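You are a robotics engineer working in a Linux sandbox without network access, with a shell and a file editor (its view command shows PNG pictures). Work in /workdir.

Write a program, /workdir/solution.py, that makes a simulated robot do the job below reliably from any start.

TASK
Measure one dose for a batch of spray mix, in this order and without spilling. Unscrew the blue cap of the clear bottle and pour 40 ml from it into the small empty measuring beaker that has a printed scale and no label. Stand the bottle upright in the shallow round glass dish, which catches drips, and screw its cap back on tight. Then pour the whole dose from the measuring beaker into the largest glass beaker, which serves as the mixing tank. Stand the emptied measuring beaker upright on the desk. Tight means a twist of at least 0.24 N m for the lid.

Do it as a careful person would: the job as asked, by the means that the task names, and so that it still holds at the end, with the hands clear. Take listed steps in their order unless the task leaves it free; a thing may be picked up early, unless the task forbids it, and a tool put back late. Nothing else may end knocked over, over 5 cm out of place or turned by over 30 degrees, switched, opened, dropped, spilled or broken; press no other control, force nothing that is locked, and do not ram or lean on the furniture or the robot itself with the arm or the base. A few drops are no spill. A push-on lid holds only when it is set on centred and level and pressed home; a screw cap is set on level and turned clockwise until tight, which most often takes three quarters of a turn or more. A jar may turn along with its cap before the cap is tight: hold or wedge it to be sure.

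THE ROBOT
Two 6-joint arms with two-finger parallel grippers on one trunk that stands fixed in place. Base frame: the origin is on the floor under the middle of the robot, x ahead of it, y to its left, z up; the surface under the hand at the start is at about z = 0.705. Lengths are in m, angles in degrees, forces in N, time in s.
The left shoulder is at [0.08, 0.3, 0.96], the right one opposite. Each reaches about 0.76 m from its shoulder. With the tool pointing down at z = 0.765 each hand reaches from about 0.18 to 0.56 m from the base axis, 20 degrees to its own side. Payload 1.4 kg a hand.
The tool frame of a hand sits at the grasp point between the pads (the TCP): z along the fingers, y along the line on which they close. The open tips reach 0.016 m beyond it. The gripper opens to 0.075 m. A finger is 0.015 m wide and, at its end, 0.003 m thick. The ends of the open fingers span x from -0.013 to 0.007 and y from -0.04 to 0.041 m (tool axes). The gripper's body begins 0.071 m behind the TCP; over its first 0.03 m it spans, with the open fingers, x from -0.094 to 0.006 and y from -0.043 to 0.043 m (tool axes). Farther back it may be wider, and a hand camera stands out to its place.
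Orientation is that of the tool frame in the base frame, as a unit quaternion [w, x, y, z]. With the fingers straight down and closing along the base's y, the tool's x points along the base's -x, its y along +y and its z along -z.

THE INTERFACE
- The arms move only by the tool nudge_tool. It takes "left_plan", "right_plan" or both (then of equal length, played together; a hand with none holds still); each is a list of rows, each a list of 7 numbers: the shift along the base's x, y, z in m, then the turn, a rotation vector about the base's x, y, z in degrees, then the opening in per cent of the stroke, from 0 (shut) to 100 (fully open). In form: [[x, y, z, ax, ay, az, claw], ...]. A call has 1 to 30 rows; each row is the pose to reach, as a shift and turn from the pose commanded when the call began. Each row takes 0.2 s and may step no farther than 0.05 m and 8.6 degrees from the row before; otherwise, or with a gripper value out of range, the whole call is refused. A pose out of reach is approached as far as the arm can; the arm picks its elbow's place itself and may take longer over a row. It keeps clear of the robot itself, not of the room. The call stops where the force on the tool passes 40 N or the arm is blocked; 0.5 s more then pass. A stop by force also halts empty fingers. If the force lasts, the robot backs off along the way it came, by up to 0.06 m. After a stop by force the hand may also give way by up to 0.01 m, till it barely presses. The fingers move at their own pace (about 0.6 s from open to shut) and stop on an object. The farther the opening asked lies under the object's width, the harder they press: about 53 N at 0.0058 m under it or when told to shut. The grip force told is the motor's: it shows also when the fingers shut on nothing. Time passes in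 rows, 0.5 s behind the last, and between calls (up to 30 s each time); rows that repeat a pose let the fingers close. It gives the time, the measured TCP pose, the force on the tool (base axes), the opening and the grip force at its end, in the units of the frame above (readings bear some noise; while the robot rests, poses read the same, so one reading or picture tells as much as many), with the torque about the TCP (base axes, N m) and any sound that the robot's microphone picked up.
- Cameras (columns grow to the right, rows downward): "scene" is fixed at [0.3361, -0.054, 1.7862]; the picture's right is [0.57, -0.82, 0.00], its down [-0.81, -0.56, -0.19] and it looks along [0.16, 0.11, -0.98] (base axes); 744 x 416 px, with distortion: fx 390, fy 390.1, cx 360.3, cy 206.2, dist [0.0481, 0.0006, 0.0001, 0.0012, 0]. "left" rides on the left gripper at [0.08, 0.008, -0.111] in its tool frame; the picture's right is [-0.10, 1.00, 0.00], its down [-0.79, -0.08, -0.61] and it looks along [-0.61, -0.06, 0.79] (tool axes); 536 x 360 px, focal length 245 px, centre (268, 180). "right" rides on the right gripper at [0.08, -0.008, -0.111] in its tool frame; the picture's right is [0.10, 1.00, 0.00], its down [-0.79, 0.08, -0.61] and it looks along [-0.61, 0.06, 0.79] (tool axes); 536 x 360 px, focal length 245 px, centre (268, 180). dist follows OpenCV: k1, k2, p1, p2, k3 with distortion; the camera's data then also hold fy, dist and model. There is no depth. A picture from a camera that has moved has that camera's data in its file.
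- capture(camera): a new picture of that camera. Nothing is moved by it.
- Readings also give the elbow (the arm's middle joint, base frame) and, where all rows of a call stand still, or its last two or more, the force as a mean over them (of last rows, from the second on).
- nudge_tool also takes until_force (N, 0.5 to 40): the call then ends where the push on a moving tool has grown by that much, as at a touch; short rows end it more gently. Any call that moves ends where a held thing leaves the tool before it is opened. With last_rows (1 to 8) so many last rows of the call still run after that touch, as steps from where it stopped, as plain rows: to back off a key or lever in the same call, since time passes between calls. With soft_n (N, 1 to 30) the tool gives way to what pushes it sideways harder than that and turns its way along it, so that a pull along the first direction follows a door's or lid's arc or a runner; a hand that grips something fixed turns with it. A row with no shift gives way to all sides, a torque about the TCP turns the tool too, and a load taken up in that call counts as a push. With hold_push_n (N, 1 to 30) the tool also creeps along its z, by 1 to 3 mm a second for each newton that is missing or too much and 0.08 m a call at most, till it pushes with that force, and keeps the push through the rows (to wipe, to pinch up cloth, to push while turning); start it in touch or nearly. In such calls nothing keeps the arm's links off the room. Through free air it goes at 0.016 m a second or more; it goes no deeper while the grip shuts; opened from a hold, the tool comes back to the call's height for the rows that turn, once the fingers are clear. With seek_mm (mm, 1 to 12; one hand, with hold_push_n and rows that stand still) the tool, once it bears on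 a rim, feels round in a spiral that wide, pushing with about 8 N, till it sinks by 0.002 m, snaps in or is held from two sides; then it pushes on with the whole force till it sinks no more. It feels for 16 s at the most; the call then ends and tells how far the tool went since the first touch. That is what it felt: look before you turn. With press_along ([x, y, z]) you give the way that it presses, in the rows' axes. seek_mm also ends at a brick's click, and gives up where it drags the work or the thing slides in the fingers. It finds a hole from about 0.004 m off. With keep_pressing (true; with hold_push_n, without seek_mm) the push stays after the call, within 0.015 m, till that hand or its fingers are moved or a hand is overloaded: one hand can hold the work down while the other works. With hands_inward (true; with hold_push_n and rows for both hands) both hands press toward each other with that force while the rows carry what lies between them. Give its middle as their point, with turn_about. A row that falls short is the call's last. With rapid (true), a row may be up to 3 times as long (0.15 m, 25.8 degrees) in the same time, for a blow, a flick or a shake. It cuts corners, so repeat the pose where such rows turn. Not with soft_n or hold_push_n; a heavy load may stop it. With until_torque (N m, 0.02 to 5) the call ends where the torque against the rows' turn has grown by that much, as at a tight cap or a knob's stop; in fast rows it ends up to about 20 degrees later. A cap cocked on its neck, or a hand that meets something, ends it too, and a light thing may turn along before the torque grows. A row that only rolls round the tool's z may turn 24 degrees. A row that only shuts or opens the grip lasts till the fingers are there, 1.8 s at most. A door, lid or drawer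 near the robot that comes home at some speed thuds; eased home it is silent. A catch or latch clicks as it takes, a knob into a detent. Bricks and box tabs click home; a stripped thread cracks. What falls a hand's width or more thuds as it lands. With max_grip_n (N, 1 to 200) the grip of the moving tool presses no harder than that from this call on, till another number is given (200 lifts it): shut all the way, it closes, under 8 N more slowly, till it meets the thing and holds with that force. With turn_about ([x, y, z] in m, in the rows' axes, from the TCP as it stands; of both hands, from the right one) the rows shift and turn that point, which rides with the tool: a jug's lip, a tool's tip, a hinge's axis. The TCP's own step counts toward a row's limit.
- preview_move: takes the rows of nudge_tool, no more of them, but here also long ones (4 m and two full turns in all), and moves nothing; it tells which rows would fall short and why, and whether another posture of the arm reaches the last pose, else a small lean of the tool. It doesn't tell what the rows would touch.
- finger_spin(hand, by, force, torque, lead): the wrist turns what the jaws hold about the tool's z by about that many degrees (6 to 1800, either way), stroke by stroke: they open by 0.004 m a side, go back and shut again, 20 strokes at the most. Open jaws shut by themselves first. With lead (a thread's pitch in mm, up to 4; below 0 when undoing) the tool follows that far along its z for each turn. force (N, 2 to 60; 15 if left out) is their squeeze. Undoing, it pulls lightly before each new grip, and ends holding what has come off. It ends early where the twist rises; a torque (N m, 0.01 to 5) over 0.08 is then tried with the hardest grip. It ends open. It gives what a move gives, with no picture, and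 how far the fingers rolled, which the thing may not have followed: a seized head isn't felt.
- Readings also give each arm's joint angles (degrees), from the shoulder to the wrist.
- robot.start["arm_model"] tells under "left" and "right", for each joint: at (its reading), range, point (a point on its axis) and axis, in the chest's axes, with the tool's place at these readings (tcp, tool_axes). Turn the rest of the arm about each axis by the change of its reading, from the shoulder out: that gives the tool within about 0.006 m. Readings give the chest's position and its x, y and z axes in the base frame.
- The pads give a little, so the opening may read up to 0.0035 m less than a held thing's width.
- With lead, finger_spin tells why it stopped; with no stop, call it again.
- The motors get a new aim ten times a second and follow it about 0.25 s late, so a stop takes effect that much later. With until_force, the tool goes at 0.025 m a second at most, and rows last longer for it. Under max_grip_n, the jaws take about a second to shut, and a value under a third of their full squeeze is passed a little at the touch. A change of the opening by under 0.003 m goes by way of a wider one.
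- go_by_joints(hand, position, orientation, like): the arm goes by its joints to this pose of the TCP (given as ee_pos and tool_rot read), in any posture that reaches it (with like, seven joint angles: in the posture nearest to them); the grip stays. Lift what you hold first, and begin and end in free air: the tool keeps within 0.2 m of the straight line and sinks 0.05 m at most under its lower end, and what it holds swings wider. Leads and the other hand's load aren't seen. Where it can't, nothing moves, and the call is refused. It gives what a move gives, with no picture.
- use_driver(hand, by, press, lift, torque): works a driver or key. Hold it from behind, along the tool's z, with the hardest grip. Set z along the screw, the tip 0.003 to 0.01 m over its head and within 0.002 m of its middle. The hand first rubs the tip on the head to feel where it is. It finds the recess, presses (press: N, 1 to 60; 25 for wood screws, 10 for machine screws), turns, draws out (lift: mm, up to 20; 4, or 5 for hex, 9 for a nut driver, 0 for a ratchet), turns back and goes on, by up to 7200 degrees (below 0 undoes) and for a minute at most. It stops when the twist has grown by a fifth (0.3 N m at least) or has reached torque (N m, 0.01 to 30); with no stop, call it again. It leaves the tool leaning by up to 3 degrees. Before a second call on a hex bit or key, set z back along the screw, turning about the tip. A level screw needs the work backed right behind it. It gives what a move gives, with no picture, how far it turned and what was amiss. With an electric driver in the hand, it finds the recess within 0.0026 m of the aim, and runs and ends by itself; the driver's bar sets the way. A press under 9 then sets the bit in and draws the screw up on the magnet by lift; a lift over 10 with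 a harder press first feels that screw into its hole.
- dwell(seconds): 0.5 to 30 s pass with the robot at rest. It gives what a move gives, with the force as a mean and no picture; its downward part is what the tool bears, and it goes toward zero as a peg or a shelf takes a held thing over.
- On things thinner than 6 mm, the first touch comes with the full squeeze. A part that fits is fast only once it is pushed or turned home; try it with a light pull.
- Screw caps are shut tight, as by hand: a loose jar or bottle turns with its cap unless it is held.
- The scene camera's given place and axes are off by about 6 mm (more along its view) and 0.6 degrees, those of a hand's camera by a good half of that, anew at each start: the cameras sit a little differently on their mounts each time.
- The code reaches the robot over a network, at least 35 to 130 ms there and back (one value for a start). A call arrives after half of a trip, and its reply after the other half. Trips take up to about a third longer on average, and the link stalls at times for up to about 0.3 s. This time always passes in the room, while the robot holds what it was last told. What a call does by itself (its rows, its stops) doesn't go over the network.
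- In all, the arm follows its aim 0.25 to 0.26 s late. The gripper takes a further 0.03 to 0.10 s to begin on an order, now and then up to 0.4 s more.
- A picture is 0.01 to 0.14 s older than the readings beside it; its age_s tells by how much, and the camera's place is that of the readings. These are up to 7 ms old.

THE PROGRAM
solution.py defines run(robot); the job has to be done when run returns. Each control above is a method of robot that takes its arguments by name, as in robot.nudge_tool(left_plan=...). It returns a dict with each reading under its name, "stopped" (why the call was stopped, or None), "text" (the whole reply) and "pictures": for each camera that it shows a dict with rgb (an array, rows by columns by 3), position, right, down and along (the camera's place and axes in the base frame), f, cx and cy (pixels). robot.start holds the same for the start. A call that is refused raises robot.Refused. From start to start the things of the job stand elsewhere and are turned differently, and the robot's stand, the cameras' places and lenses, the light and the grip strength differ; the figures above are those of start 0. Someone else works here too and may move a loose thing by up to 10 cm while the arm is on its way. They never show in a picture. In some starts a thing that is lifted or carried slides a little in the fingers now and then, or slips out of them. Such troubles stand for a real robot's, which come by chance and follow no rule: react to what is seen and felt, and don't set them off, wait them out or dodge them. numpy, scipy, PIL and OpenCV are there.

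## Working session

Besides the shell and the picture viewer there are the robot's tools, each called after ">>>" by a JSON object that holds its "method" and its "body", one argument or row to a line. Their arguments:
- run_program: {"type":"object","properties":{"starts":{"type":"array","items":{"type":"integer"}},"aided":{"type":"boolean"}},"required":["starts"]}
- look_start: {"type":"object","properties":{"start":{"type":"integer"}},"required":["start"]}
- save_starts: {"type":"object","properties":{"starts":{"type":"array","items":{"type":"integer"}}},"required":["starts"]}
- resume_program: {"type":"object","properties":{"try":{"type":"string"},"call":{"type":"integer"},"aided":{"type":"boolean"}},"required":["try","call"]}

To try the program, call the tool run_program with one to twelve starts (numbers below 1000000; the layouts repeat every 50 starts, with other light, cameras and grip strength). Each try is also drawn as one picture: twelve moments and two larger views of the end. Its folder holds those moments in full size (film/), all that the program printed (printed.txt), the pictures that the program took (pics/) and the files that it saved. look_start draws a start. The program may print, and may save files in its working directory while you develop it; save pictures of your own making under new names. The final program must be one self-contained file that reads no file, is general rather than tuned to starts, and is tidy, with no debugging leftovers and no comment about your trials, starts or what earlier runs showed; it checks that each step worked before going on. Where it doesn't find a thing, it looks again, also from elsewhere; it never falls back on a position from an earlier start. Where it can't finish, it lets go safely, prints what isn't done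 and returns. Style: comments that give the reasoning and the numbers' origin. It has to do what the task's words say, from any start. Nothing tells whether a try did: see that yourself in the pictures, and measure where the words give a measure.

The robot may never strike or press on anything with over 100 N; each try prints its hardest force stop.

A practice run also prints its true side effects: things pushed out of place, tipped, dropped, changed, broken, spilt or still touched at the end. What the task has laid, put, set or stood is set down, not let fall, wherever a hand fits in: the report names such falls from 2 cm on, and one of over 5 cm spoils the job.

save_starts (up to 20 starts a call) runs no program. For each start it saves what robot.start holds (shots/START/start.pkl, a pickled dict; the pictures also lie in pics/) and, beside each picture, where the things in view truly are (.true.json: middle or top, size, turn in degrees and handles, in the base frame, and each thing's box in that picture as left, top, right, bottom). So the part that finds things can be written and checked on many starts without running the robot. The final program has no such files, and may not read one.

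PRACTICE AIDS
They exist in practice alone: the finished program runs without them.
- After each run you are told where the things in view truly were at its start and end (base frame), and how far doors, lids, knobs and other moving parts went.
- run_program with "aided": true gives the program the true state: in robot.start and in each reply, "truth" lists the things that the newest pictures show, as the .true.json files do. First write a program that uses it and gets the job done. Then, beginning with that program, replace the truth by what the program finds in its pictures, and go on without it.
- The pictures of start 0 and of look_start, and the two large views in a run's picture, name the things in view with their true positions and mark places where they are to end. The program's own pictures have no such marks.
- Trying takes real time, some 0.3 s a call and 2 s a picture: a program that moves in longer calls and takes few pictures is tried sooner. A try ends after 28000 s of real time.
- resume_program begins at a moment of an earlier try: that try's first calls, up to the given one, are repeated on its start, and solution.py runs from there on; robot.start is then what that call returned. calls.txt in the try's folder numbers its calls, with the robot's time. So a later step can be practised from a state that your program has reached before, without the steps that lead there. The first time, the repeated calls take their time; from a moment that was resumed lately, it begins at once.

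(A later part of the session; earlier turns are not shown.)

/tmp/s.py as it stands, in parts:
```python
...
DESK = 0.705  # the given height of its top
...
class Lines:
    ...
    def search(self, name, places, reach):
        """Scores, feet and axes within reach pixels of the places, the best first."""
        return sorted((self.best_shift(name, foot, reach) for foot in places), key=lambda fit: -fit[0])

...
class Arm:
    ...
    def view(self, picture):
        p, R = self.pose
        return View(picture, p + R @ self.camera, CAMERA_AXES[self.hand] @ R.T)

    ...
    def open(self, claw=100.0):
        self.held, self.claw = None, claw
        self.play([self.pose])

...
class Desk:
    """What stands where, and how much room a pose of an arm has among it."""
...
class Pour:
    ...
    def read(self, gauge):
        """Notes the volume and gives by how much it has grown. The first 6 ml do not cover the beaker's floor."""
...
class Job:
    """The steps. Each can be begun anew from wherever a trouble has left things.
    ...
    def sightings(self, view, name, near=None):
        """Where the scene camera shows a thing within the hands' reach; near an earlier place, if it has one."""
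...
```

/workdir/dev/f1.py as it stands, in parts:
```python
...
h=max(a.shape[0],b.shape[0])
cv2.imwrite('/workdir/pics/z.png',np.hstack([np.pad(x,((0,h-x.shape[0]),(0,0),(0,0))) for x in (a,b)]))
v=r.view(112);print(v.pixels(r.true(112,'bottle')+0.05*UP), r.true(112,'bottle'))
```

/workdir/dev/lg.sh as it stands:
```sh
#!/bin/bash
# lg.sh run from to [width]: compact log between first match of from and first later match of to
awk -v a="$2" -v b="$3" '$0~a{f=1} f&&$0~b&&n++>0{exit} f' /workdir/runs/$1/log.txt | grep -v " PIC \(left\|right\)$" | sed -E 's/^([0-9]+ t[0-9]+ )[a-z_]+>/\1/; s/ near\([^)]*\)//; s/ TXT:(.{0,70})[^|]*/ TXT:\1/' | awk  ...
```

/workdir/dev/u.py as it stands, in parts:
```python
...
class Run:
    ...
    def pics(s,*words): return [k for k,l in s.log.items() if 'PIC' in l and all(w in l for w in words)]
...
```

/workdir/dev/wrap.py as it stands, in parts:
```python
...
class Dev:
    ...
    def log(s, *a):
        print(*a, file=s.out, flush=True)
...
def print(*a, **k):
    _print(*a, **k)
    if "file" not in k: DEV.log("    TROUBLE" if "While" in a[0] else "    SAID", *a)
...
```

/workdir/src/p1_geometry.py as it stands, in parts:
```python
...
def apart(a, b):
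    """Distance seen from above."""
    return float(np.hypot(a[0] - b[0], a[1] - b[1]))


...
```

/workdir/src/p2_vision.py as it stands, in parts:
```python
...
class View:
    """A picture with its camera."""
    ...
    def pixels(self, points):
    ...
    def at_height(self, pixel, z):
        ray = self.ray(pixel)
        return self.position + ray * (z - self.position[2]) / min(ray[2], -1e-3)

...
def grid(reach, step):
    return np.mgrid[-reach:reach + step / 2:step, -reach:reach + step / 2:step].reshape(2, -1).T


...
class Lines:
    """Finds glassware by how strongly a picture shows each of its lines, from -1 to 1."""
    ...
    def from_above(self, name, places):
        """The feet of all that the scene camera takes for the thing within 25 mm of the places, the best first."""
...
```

View /workdir/runs/023_start31/film.png

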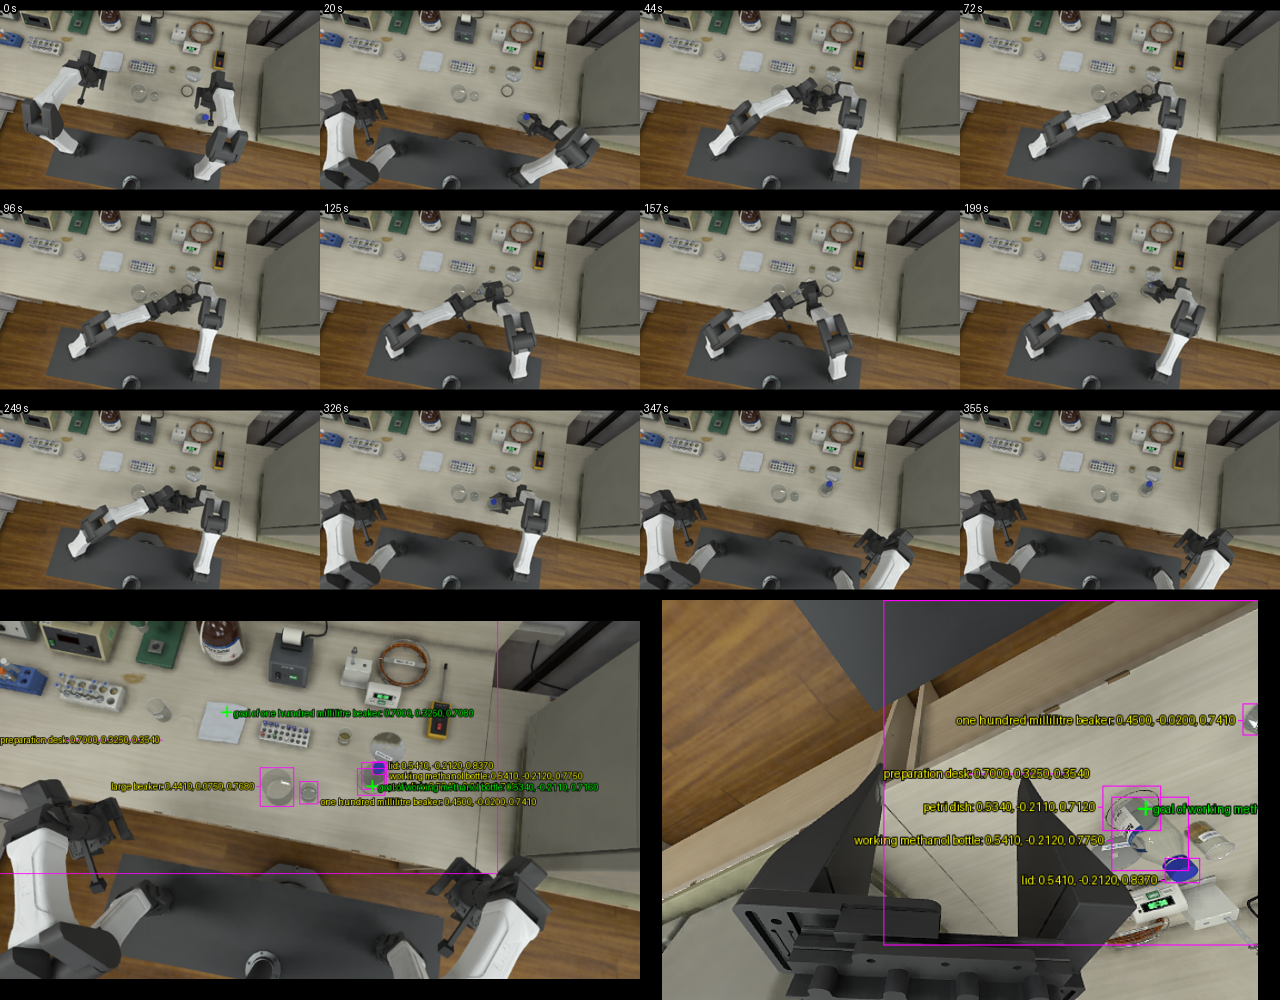

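```bash
cd /workdir; cat dev/synth.py; grep -n "left" src/p4_job.py | sed -n '/plan_emptying\|^7[0-9][0-9]\|^8[0-9][0-9]/p' | cut -c1-60 | wc -l; sed -n '/# -* the tank/,/# -* trouble/p' src/p4_job.py
```

```text
import sys
args=sys.argv[1:]; sys.argv=sys.argv[:1]
from mock import *
import mock
def stretch(q): return -1 if q is None else 1000*(UPPER_ARM+FOREARM-abs(UPPER_ARM+FOREARM*np.exp(1j*np.radians(q[2]-FOREARM_BEND))))
def synth(seed):
    g=np.random.default_rng(seed)
    while True:
        b=np.array([g.choice([.4,.45,.45,.5]),g.choice([-.07,-.02,-.02,.03]),DESK])
        def at(x,y): return b+[g.uniform(*x),g.uniform(*y),0]
        T=dict(beaker=b,dish=at((-.06,.13),(-.36,-.08)),tank=at((-.1,.1),(.08,.32)),bottle=at((-.125,.09),(-.34,-.08)))
        if apart(T['dish'],T['bottle'])>.10 and apart(T['dish'],b)>.11 and apart(T['bottle'],b)>.088 and apart(T['tank'],b)>.115 and apart(T['dish'],arm_base('right'))<.585 and apart(T['tank'],arm_base('left'))<.54: return T
if __name__=='__main__':
  for s in range(int(args[0]),int(args[1])):
    T=layout(s) if s<20 else synth(s)
    a,b=one(T); st=mock.M.job.station
    x='' if not st else 'off%.0f sw%.0f str%.0f'%(st[1]-bearing('right',st[0]),st[2]-bearing('left',st[0]),stretch(joints_for('left',st[0]+.132*UP,tool_frame(st[2],45))))
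    low=[w for w in b.split() if ':' in w and int(w.split(':')[1])<13]
    if s<20 or low or 'While' in a: print(s,x,a[:300].replace('dv0.17','').replace('39.9 ml.',''),*low,*(['%s(%.0f,%.0f)'%(k[:2],*(1000*v[:2])) for k,v in T.items()] if s>=20 else []),flush=True)
46
    # ------------------------------------------------------------------------------------------ the tank

    @staticmethod
    def beaker_tipped(held, rim, heading, azimuth, tilt):
        """The lip is as low as the beaker's own wall allows, and so far in that it is still over the tank if the
        beaker slides through the fingers till its flare stops it, which is 22 mm."""
        wall = min(0.072 * np.cos(np.radians(tilt)), 0.040 / np.tan(np.radians(max(tilt, 1))))
        lip = rim + (0.024 + max(0.0, wall)) * UP - 0.008 * toward(azimuth)
        return held.pouring(lip, heading, azimuth, tilt, 0.072, 0.025)

    def plan_emptying(self, held):
        """A pose that shows the tank, the heading and the azimuth to tip toward, and the room that this has."""
        left, desk, foot = self.left, self.desk, on_desk(self.feet["tank"])
        rim, posts, other = foot + TANK_HEIGHT * UP, desk.posts(ignore=["beaker"]), desk.other_arm(left)
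        beside = desk.posts(ignore=["beaker", "tank"])

        def room(way):
            poses = [self.beaker_tipped(held, rim, *way, tilt) for tilt in (120, 105, 85, 60, 30, 0)]
            return desk.room(left, poses, posts, other, WIDTHS["beaker"], held, beside)
        # Tipped partly forward, the beaker pours clear of the lower finger.
        ahead = bearing("left", foot)
        ways = [(0.00002 * abs(offset) + 0.0001 * abs(abs(between) - 35), (ahead + offset, ahead + offset + between))
                for offset in range(-90, 91, 15) for between in (-35, 35, -20, 20, -50, 50)]
        way = roomiest(ways, room, enough=0.02)
        if way is None:
            return None
        # The camera looks level. Tipped by 28 degrees, far from spilling, it has the tank below and beside the beaker.
        wanted, options = np.vstack([circle(rim, UP, 0.05, 8), foot]), []
        for turned, sidelong, distance, elevation in itertools.product(
                range(-75, 76, 15), (-31, 31), (0.25, 0.22, 0.28), (30, 36, 24)):
            heading = way[0] + turned
            R = turn(toward(heading + 90), 28) @ held.standing(foot, heading)[1]
            camera = rim - distance * turn(toward(heading + sidelong + 90), elevation) @ toward(heading + sidelong)
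            pose = camera - R @ left.camera, R
            if in_plain_view("left", *pose, wanted):
                dislike = 0.00008 * abs(turned) + 0.1 * abs(distance - 0.25) + 0.0004 * abs(elevation - 30)
                options.append((dislike + self.stale(pose), pose))
        pose = roomiest(options, lambda pose: desk.room(left, [pose], posts, other, WIDTHS["beaker"], held))
        return None if pose is None else (pose, *way, room(way))

    def beaker_grip(self, heading, back=0.0, up=0.0):
        return (self.feet["beaker"] + (BEAKER_GRIP_HEIGHT + up) * UP + (0.003 - back) * toward(heading),
                tool_frame(heading, BEAKER_LEAN))

    def take_beaker(self):
        """Looks at the measuring beaker from 6 cm and again from 3 cm above its grip, and shuts the hand on it."""
        left, desk = self.left, self.desk
        if left.held:
            return

        def plan():
            posts, other = desk.posts(ignore=["beaker"]), desk.other_arm(left)
            ahead = bearing("left", self.feet["beaker"])
            options = [(0.00005 * abs(h - ahead) + self.stale(self.beaker_grip(h, 0.06, 0.06)), h)
                       for h in ahead + np.arange(-90, 91, 10)]
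            heading = roomiest(options, lambda h: desk.room(
                left, [self.beaker_grip(h, *by) for by in ((0, 0), (0.015, 0.03), (0.06, 0.06))], posts, other, STROKE))
            return None if heading is None else (self.beaker_grip(heading, 0.06, 0.06), heading)
        (_, heading), _, axis = self.approach(left, "beaker", plan, lambda view: self.see_glass(view, "beaker"))
        self.feet["beaker"] = left.set_plumb(axis, self.feet["beaker"] + Gauge.RIM_HEIGHT * UP) - Gauge.RIM_HEIGHT * UP
        left.settle(self.beaker_grip(heading, 0.015, 0.03), 0.003, 2, 0.015)
        seen = self.see_glass(left.look(), "beaker", 0.015)
        if seen is None or np.linalg.norm(seen[0] - self.feet["beaker"]) > 0.016:
            raise Trouble("the measuring beaker is not before the left hand")
        self.feet["beaker"] = seen[0]
        left.settle(self.beaker_grip(heading), 0.002, 3, 0.012)
        left.shut_on("beaker", self.feet["beaker"], max_grip_n=30)  # thin glass
        self.beaker_home = self.feet["beaker"], left.heading, left.plumb

    def empty_beaker(self):
        """Finds the tank past the held beaker, checks it once more from over its rim, and tips the dose in."""
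        left = self.left
        self.take_beaker()
        self.raise_load(left)

        def see(view, radius=SHOVE):
            beaker = view.behind(left.held_point(0.036), left.pose[1] @ left.held.axis, 0.029, 0.039)
            return self.see_glass(view, "tank", radius, beaker)
        (_, heading, azimuth, _), _, axis = self.approach(left, "tank", lambda: self.plan_emptying(left.held), see)
        self.feet["tank"] = left.set_plumb(axis, self.feet["tank"] + TANK_HEIGHT * UP) - TANK_HEIGHT * UP

        def tipped(*tilts):
            rim = self.feet["tank"] + TANK_HEIGHT * UP
            return [self.beaker_tipped(left.held, rim, heading, azimuth, tilt) for tilt in tilts]
        above = raised(*tipped(20), 0.015)
        self.desk.travel(left, above)
        left.settle(above, 0.004, 2)
        seen = see(left.look(), 0.02)
        if seen is None:
            raise Trouble("the tank is not under the measuring beaker")
        self.feet["tank"] = seen[0]
        left.follow(tipped(30, 40, 45), 0.02, 7.0)
        left.settle(*tipped(45), 0.004, 2)
        # 40 ml reach the lip at about 65 degrees and are out by 95; the rest drains the last drops.
        left.follow(tipped(*range(50, 96, 5)), 0.02, 3.5)
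        left.follow(tipped(*range(100, 121, 5)), 0.02, 6.0)
        left.wait(2.0)
        self.dose = 0.0
        left.follow(tipped(*range(110, -1, -10)), 0.03, 8.0)

    def stand_beaker(self):
        """Stands the beaker where it was taken from, and sees that it stands there and is empty."""
        left = self.left
        home, heading, plumb = self.beaker_home
        if left.held:
            left.use_plumb(plumb)
            self.carry(left, home, heading)
            self.put_down(left, home[2])
            self.let_go(left)
        left.settle(self.beaker_grip(heading, 0.06, 0.06), 0.01, 1)
        view = left.look()
        seen = self.see_glass(view, "beaker", 0.03)
        self.desk.travel(left, self.aside(left))
        if seen is None:
            self.find_from_above(self.scene(), "beaker", self.feet["beaker"])
        elif (Gauge(view, seen[0] + Gauge.RIM_HEIGHT * UP, seen[1]).volume() or 0.0) > 8:
            self.empty_beaker()
            raise Trouble("the measuring beaker was not empty")

    # ------------------------------------------------------------------------------------------- trouble
```

```bash
cd /workdir; dev/lg.sh 023_start23 'pour_dose' 'meter' 220 | sed -E 's/ F\([^)]*\) M\([^)]*\)//' | head -20; grep "survey {\|plan_station" runs/023_start23/log.txt | cut -c1-200;  for n in 21 25; do echo == $n; grep -B4 -A9 "TROUBLE" runs/023_start$n/log.txt | sed -E 's/ F\([^)]*\) M\([^)]*\)//; s/TXT.*//' | cut -c1-200; done
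```

```text
86 t90 approach>travel L7 d(139,195,-78) r(16,13,6) c0 ->(541,93,836) o32.2 
87 t90 approach>settle L1 d(0,0,-9) r(1,1,-0) c0 ->(541,93,826) o32.2 
88 t92 approach>wait L3 d(0,0,0) r(0,0,0) c0 ->(541,93,826) o32.2  {find beaker r0.03 -> 0.62 (501.1,31.0,714.4) axis(-2,2)} {__init__ q1.00}
90 t94 lift>settle R4 d(0,0,35) r(0,0,0) c0 ->(418,-120,794) o63.3 
91 t95 lift>settle R1 d(2,2,12) r(1,0,-0) c0 ->(417,-120,802) o63.3  {TROUBLE While trying to pour 40 ml into the measuring beaker: the right hand has no clear way}
92 t96 approach>travel L1 d(-9,19,1) r(-0,-0,0) c0 ->(528,112,815) o32.2 
93 t97 approach>settle L1 d(4,-1,12) r(-1,-2,-0) c0 ->(534,110,831) o32.2 
94 t98 approach>wait L3 d(0,0,0) r(0,0,0) c0 ->(534,110,831) o32.2  {find beaker r0.03 -> 0.62 (501.3,31.0,715.3) axis(-2,2)} {__init__ q1.00}
96 t101 travel R8 d(123,88,10) r(1,-1,-32) c0 ->(539,-33,807) o63.3  {fit_ring -> (540.7,-35.5,856.5) ax(2,2,57)}
98 t103 meter>aim>tip_to R7 d(3,-3,10) r(-29,-19,-0) c0 ->(538,-38,816) o63.3  {tip_to 35.0 read 34.19}

    survey {'bottle': '(535,-69)', 'dish': '(581,-232)', 'tank': '(477,259)', 'beaker': '(504,19)'} front 0.355 back 0.656 cams (82.6,7.8,-115.2) (80.8,-7.2,-111.5)
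    plan_station (420,-120) 119 -101
    plan_station (420,-120) 119 -101
== 21
    __init__ q0.94
97 t108 pour_dose>lift>settle R4 d(0,0,35) r(0,0,0) c0 ->(360,-115,794) o64.0 
98 t108 pour_dose>lift>settle R1 d(2,2,13) r(1,0,-0) c0 ->(359,-115,803) o64.0 
99 t111 pour_dose>travel R12 d(147,44,9) r(1,-0,-10) c0 ->(486,-122,876) o0.0  STOP:stopped in row 10 (right hand): the held thing left the tool; the commanded pose is now the measured one 
    TROUBLE While trying to pour 40 ml into the measuring beaker: the bottle slipped out of the right hand
100 t113 draw_back>open R1 d(0,0,0) r(0,0,0) c100 ->(486,-121,877) o75.2 
101 t114 draw_back>withdraw>settle R4 d(0,0,25) r(0,0,0) c100 ->(486,-122,898) o75.2 
102 t115 draw_back>withdraw>settle R1 d(4,-18,3) r(0,-1,0) c100 ->(492,-142,911) o75.2 
103 t118 draw_back>look_again>clear_view>travel R11 d(-302,-258,19) r(-50,-31,37) c100 ->(194,-398,931) o75.2 
104 t121 draw_back>look_again>clear_view>travel L12 d(-276,343,95) r(-1,26,63) c0 ->(192,401,930) o31.9 
105 t121 draw_back>look_again>scene PIC scene
106 t124 pour_dose>take_bottle>approach>travel R12 d(238,264,-26) r(51,27,-49) c100 ->(427,-139,906) o75.2 
107 t125 pour_dose>take_bottle>approach>wait R3 d(0,0,0) r(0,0,0) c100 ->(427,-139,906) o75.2 
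108 t125 pour_dose>take_bottle>approach PIC right
== 25
    plan_station (380,-160) 116 -107
16 t18 uncap>carry>lift>settle R4 d(0,0,35) r(0,0,0) c0 ->(396,-334,796) o63.3 
17 t19 uncap>carry>lift>settle R1 d(2,-0,12) r(0,-1,-0) c0 ->(396,-334,805) o63.3 
18 t22 uncap>carry>travel R9 d(-19,180,0) r(1,-0,54) c0 ->(384,-157,826) o49.0 
    TROUBLE While trying to unscrew the cap: the bottle slipped out of the right hand
19 t22 draw_back>open L1 d(0,0,0) r(0,0,0) c100 ->(193,400,929) o75.2 
20 t24 draw_back>open R1 d(0,0,0) r(0,0,0) c100 ->(384,-158,826) o74.8 
21 t25 draw_back>withdraw>settle R4 d(0,0,25) r(0,0,0) c100 ->(381,-156,839) o74.9 
22 t27 draw_back>withdraw>settle R2 d(3,-2,12) r(-0,0,-0) c100 ->(382,-157,850) o74.9 
23 t28 draw_back>withdraw>settle R2 d(11,-19,42) r(0,-1,-0) c100 ->(394,-173,892) o74.9 
24 t30 draw_back>look_again>clear_view>travel R10 d(-204,-227,38) r(-46,-38,28) c100 ->(193,-403,938) o74.9 
25 t30 draw_back>look_again>scene PIC scene
26 t34 uncap>take_bottle>approach>travel R12 d(200,203,-32) r(54,25,-56) c100 ->(389,-202,902) o74.9 
27 t35 uncap>take_bottle>approach>wait R3 d(0,0,0) r(0,0,0) c100 ->(389,-202,902) o74.9 
```

```bash
cd /workdir/dev; cat > f5.py <<'E'
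import re,glob,numpy as np
for f in sorted(glob.glob('/workdir/runs/0[12][0-9]_*/log.txt')):
    n=f.split('/')[3];last={}
    for l in open(f):
        for k,x,y,z in re.findall(r'\|([BbDT])\((-?\d+),(-?\d+),(-?\d+)\)',l):
            p=np.array([x,y],float)
            w=l.split()[2]
            held=(k=='B' and not re.search('take_bottle|survey',w)) or (k=='D' and re.search('slide|straighten',w)) or (k=='b' and re.search('empty_beaker|stand_beaker',w) and 'take_beaker' not in w)
            if k in last and np.linalg.norm(p-last[k])>20 and not held: print(n,k,l.split()[0],l.split()[1],w[-50:],last[k],p,re.findall(r'->\(\S+',l))
            last[k]=p
E
python f5.py | head -30; grep -n "find tank" ../runs/023_start25/log.txt | cut -c1-150; grep "survey {" ../runs/023_start25/log.txt | cut -c1-120; cat > f6.py <<'E'
from u import *
for _f in ('p3_motion','p3b_dose','p4_job'): exec(compile(open('/workdir/src/%s.py'%_f).read(),_f,'exec'))
import os,re
for n in sorted(os.listdir('/workdir/runs')):
    if n[:3] not in ('021','023'): continue
    r=Run(n);ks=r.pics('return_dish','scene')
    if not ks: continue
    l=[l for l in open('/workdir/runs/%s/log.txt'%n) if 'survey {' in l][0]
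    feet={k:np.array([float(x)/1e3,float(y)/1e3,DESK]) for k,x,y in re.findall(r"'(\w+)': '\((-?\d+),(-?\d+)\)",l)}
    j=Job.__new__(Job);j.feet=feet;j.capped=True;j.desk=Desk({});j.desk.front=float(re.findall(r'front (\S+)',l)[0])
    v=r.view(ks[0]);print(n,*['%s %s'%(k,[np.round(1000*(f-feet[k])[:2]).astype(int).tolist() for f in j.sightings(v,k,feet[k])[:1]]) for k in ('tank','beaker')])
E
python f6.py
```

```text
010_start12 b 301 t379 give_up>let_go>relax [267. 384.] [247. 385.] ['->(257,395,1085)']
010_start12 b 302 t380 give_up>let_go>open [247. 385.] [   7350. -178200.] ['->(257,394,1085)']
010_start7 b 264 t322 give_up>let_go>open [258. 388.] [   7299. -178198.] ['->(266,389,1128)']
011_start3 b 301 t393 give_up>set_aside>carry>travel [380. 429.] [372. 380.] ['->(391,383,787)']
012_start5 b 11 t12 uncap>take_bottle>settle [500. -20.] [474.  11.] ['->(527,-106,806)']
012_start5 b 12 t12 uncap>take_bottle>settle [474.  11.] [440.  52.] ['->(530,-106,808)']
013_start1 b 311 t358 give_up>set_aside>carry>travel [418. 191.] [369. 124.] ['->(361,113,794)']
014_start16 b 286 t324 empty_beaker>take_beaker>shut_on>open [472.  90.] [497.  77.] ['->(488,77,777)']
014_start16 b 292 t331 empty_beaker>take_beaker>approach>travel [471.  88.] [422. 112.] ['->(418,112,822)']
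014_start16 b 296 t335 empty_beaker>take_beaker>approach>travel [417. 115.] [460.  74.] ['->(455,73,811)']
014_start16 b 299 t339 empty_beaker>take_beaker>approach>travel [460.  74.] [556. -36.] ['->(552,-37,848)']
014_start16 b 302 t346 mpty_beaker>take_beaker>approach>look_again>travel [556. -36.] [178. 383.] ['->(197,400,933)']
015_start14 b 810 t670 spill>take_beaker>settle [398. -68.] [420. -79.] ['->(430,-78,739)']
015_start14 b 816 t679 spill [446. -82.] [471.  38.] ['->(452,41,901)']
017_start1 b 196 t236 spill>travel [400. -70.] [364. -94.] ['->(354,-114,941)']
017_start14 b 142 t184 spill>travel [394. -65.] [420. -41.] ['->(420,-50,947)']
017_start17 b 159 t195 spill>travel [448.  32.] [465.  71.] ['->(462,56,946)']
017_start17 b 160 t196 spill [465.  71.] [475.  96.] ['->(465,64,904)']
017_start17 b 165 t209 spill [480.  86.] [458.  58.] ['->(458,52,920)']
017_start8 b 172 t207 spill>travel [400.  32.] [362.   2.] ['->(368,9,921)']
496:    find tank near(373,219,705) r0.03 -> 0.45 (429.7,175.2,709.4) axis(-5,-1)
500:    find tank near(418,173,709) r0.03 -> 0.59 (428.1,174.0,712.5) axis(-3,-4)
503:    find tank near(420,161,710) r0.02 -> 0.40 (421.2,167.5,711.7) axis(-0,-1)
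    survey {'bottle': '(383,-335)', 'dish': '(517,-278)', 'tank': '(373,219)', 'beaker': '(442,-15)'} front 0.290 back 0
021_start102 tank [[0, 0]] beaker [[1, -1]]
021_start103 tank [[0, 0]] beaker [[2, 0]]
021_start106 tank [[0, 0]] beaker [[0, -2]]
021_start109 tank [[0, 0]] beaker [[0, 0]]
021_start112 tank [[0, 0]] beaker [[0, 0]]
021_start151 tank [[0, 0]] beaker [[1, -1]]
021_start157 tank [[0, 0]] beaker [[1, -3]]
021_start158 tank [[0, 0]] beaker [[0, 0]]
021_start163 tank [[0, 0]] beaker [[1, -1]]
021_start166 tank [[0, 0]] beaker [[0, 0]]
021_start167 tank [[0, 0]] beaker [[0, 0]]
023_start20 tank [[0, 0]] beaker [[3, 0]]
023_start21 tank [[0, 0]] beaker [[0, 0]]
023_start22 tank [[0, 0]] beaker [[0, 2]]
023_start23 tank [[0, 0]] beaker [[2, 1]]
023_start24 tank [[0, 0]] beaker [[1, -1]]
023_start25 tank [[37, -46]] beaker [[0, 0]]
023_start26 tank [[0, 0]] beaker [[0, 0]]
023_start27 tank [[0, 0]] beaker [[3, 0]]
023_start28 tank [[0, 0]] beaker [[0, 0]]
023_start29 tank [[0, 0]] beaker [[0, 0]]
023_start30 tank [[0, 0]] beaker [[-1, -1]]
023_start31 tank [[0, 0]] beaker [[2, 2]]
```

```bash
cd /workdir/dev; cat > f7.py <<'E'
from u import *
r=Run('023_start25')
for k in r.pics('scene'):
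    v=r.view(k);L=Lines(v);print(k,r.log[k].split()[1:3],[np.round(1000*f[:2]) for f in L.from_above('tank',[np.array([.4+x,.2+y,DESK]) for x,y in grid(.12,.04)])[:1]])
E
python f7.py; ls ../runs/023_start25/film; grep -h "truly, at the" -r ../runs/0*/printed.txt | head -2; cat > f8.py <<'E'
import re,glob,numpy as np
# jumps of more than 3 cm between the survey and the first hand sighting
for f in sorted(glob.glob('/workdir/runs/0[12][0-9]_*/log.txt')):
    n=f.split('/')[3];out=[]
    for l in open(f):
        m=re.match(r'\s+find (\w+)[a-z ]* near\((-?\d+),(-?\d+),\d+\) r\S+ -> (\S+) \((\S+?),(\S+?),',l)
        if m and float(m[4])>.38 and np.hypot(float(m[2])-float(m[5]),float(m[3])-float(m[6]))>35: out.append(m[1]+' %.0f'%np.hypot(float(m[2])-float(m[5]),float(m[3])-float(m[6])))
        m=re.match(r'\s+fit_cap near\((\S+?),(\S+?),\S+ -> \((\S+?),(\S+?),',l)
        if m and np.hypot(float(m[1])-float(m[3]),float(m[2])-float(m[4]))>35: out.append('bottle')
    if out: print(n,out[:4])
E
python f8.py
```

```text
4 ['t3', 'survey>scene'] [array([373., 221.])]
25 ['t30', 'draw_back>look_again>scene'] [array([373., 221.])]
314 ['t368', 'return_dish>scene'] [array([409., 172.])]
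00_0s.png
01_19s.png
02_42s.png
03_68s.png
04_90s.png
05_114s.png
06_144s.png
07_182s.png
08_230s.png
09_285s.png
10_355s.png
11_431s.png
014_start16 ['beaker 92', 'beaker 144', 'beaker 43', 'beaker 115']
015_start14 ['beaker 45']
018_start102 ['dish 36', 'beaker 179']
020_start153 ['bottle', 'dish 59', 'tank 120', 'beaker 36']
020_start159 ['bottle', 'tank 123', 'tank 129', 'beaker 72']
020_start162 ['bottle', 'dish 49', 'tank 152']
021_start102 ['beaker 168']
021_start151 ['tank 40', 'tank 43']
023_start25 ['tank 72']
```

```bash
cd /workdir/dev; python - <<'E'
import cv2,glob,numpy as np
fs=sorted(glob.glob('/workdir/runs/023_start25/film/*.png'))[2:11]
ims=[cv2.imread(f) for f in fs];print(ims[0].shape)
h,w=ims[0].shape[:2]
out=[]
for f,i in zip(fs,ims):
    c=cv2.resize(i[int(.25*h):int(.75*h),int(.25*w):int(.65*w)],(400,280),interpolation=cv2.INTER_CUBIC);cv2.putText(c,f.split('/')[-1],(3,14),0,.5,(0,255,255),1);out.append(c)
cv2.imwrite('/workdir/pics/z.png',np.vstack([np.hstack(out[i:i+3]) for i in (0,3,6)]))
E
grep -h "find beaker" ../runs/021_start102/log.txt | cut -c1-140 | head; grep -h "find tank" ../runs/021_start151/log.txt | cut -c1-140
```

```text
(400, 640, 3)
    find beaker near(436,-9,705) r0.03 -> 0.60 (447.0,-14.3,706.3) axis(-1,-1)
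    find beaker with dose near(445,-16,705) r0.03 -> 0.41 (440.9,-26.7,714.2) axis(-2,-2)
    find beaker with dose near(445,-16,705) r0.13 -> 0.46 (568.8,97.9,747.2) axis(-2,-2)
    find beaker with dose near(438,-30,712) r0.01 -> 0.42 (437.9,-27.8,712.5) axis(4,-1)
    find beaker near(444,-29,713) r0.03 -> 0.37 (441.4,-25.4,710.4) axis(2,0)
    find tank near(448,257,705) r0.03 -> 0.40 (434.0,219.9,701.2) axis(-1,3)
    find tank near(448,257,705) r0.13 -> 0.60 (432.3,216.7,702.1) axis(0,6)
    find tank near(434,236,713) r0.02 -> 0.41 (431.9,235.1,715.6) axis(1,1)
```

View /workdir/pics/z.png

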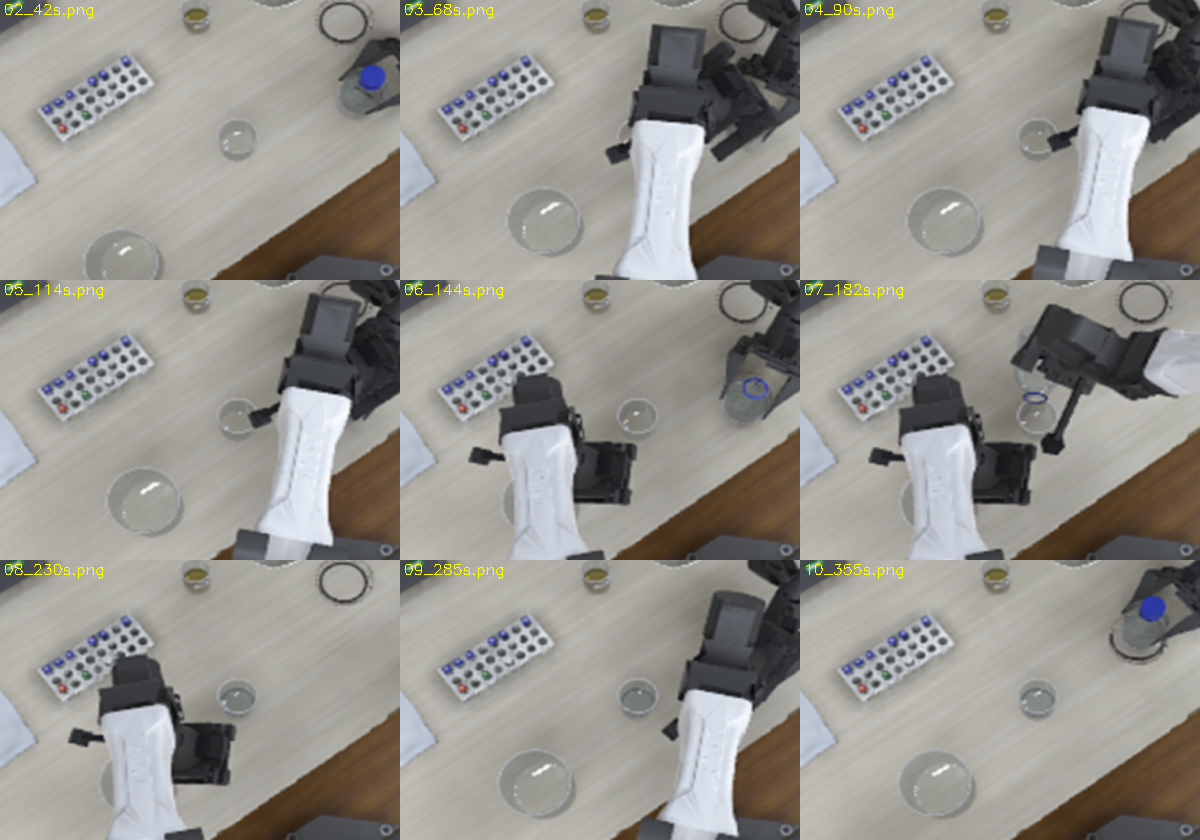

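```bash
cd /workdir/dev; ls ../shots | wc -l; cat > f9.py <<'E'
from u import *
import os,re
out=[]
for n in sorted(os.listdir('/workdir/runs')):
    if n[:3] not in ('013','014','018','021','023'): continue
    r=Run(n)
    l=[l for l in open('/workdir/runs/%s/log.txt'%n) if 'survey {' in l]
    if not l: continue
    feet={k:np.array([float(x)/1e3,float(y)/1e3,DESK]) for k,x,y in re.findall(r"'(\w+)': '\((-?\d+),(-?\d+)\)",l[0])}
    if 'tank' not in feet: continue
    def best(v,near):
        L=Lines(v);places=[near+[x,y,0] for x,y in grid(.16,.04) if np.hypot(x,y)<.16]
        fits=[(s,apart(v.at_height(v.pixels(f+.124*a),DESK+.124),near)) for s,f,a in L.search('tank',places,10)]
        return max([s for s,d in fits if d<.012]+[0]),max(s for s,d in fits if d>.02)
    a=best(View(r.start['pictures']['scene']),feet['tank']);b=best(r.view(r.pics('scene')[0]),feet['tank'])
    out.append(a+b)
out=np.array(out);np.set_printoptions(precision=2)
for i,t in enumerate(('start true','start false','clear true','clear false')): print(t,np.sort(out[:,i]))
E
python f9.py
```

```text
40
start true [0.   0.   0.   0.12 0.13 0.17 0.25 0.25 0.29 0.31 0.31 0.35 0.35 0.38 0.43 0.43 0.44 0.44 0.44 0.44 0.45 0.45 0.46 0.46 0.46 0.47 0.48 0.49 0.49 0.49 0.5  0.5  0.5  0.5  0.51 0.51 0.51 0.51 0.52
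 0.52 0.52 0.52 0.52 0.52 0.53 0.53 0.53 0.54 0.55 0.55]
start false [0.12 0.12 0.13 0.14 0.14 0.15 0.15 0.15 0.16 0.16 0.16 0.17 0.17 0.17 0.17 0.17 0.17 0.17 0.17 0.17 0.17 0.18 0.18 0.18 0.18 0.18 0.18 0.18 0.18 0.18 0.18 0.18 0.19 0.19 0.19 0.19 0.19 0.19 0.19
 0.2  0.2  0.21 0.21 0.21 0.23 0.23 0.23 0.24 0.26 0.3 ]
clear true [0.37 0.38 0.38 0.42 0.42 0.42 0.43 0.43 0.43 0.44 0.44 0.44 0.46 0.46 0.47 0.48 0.48 0.48 0.48 0.48 0.48 0.49 0.49 0.51 0.51 0.51 0.51 0.51 0.52 0.52 0.52 0.52 0.52 0.52 0.52 0.53 0.53 0.53 0.53
 0.53 0.54 0.54 0.55 0.55 0.56 0.56 0.56 0.56 0.56 0.56]
clear false [0.1  0.11 0.11 0.11 0.11 0.12 0.12 0.12 0.12 0.12 0.13 0.13 0.13 0.13 0.14 0.15 0.15 0.15 0.15 0.15 0.15 0.15 0.15 0.15 0.15 0.16 0.16 0.16 0.16 0.16 0.17 0.17 0.17 0.17 0.17 0.17 0.17 0.18 0.18
 0.18 0.18 0.18 0.18 0.18 0.2  0.21 0.21 0.21 0.24 0.26]
```

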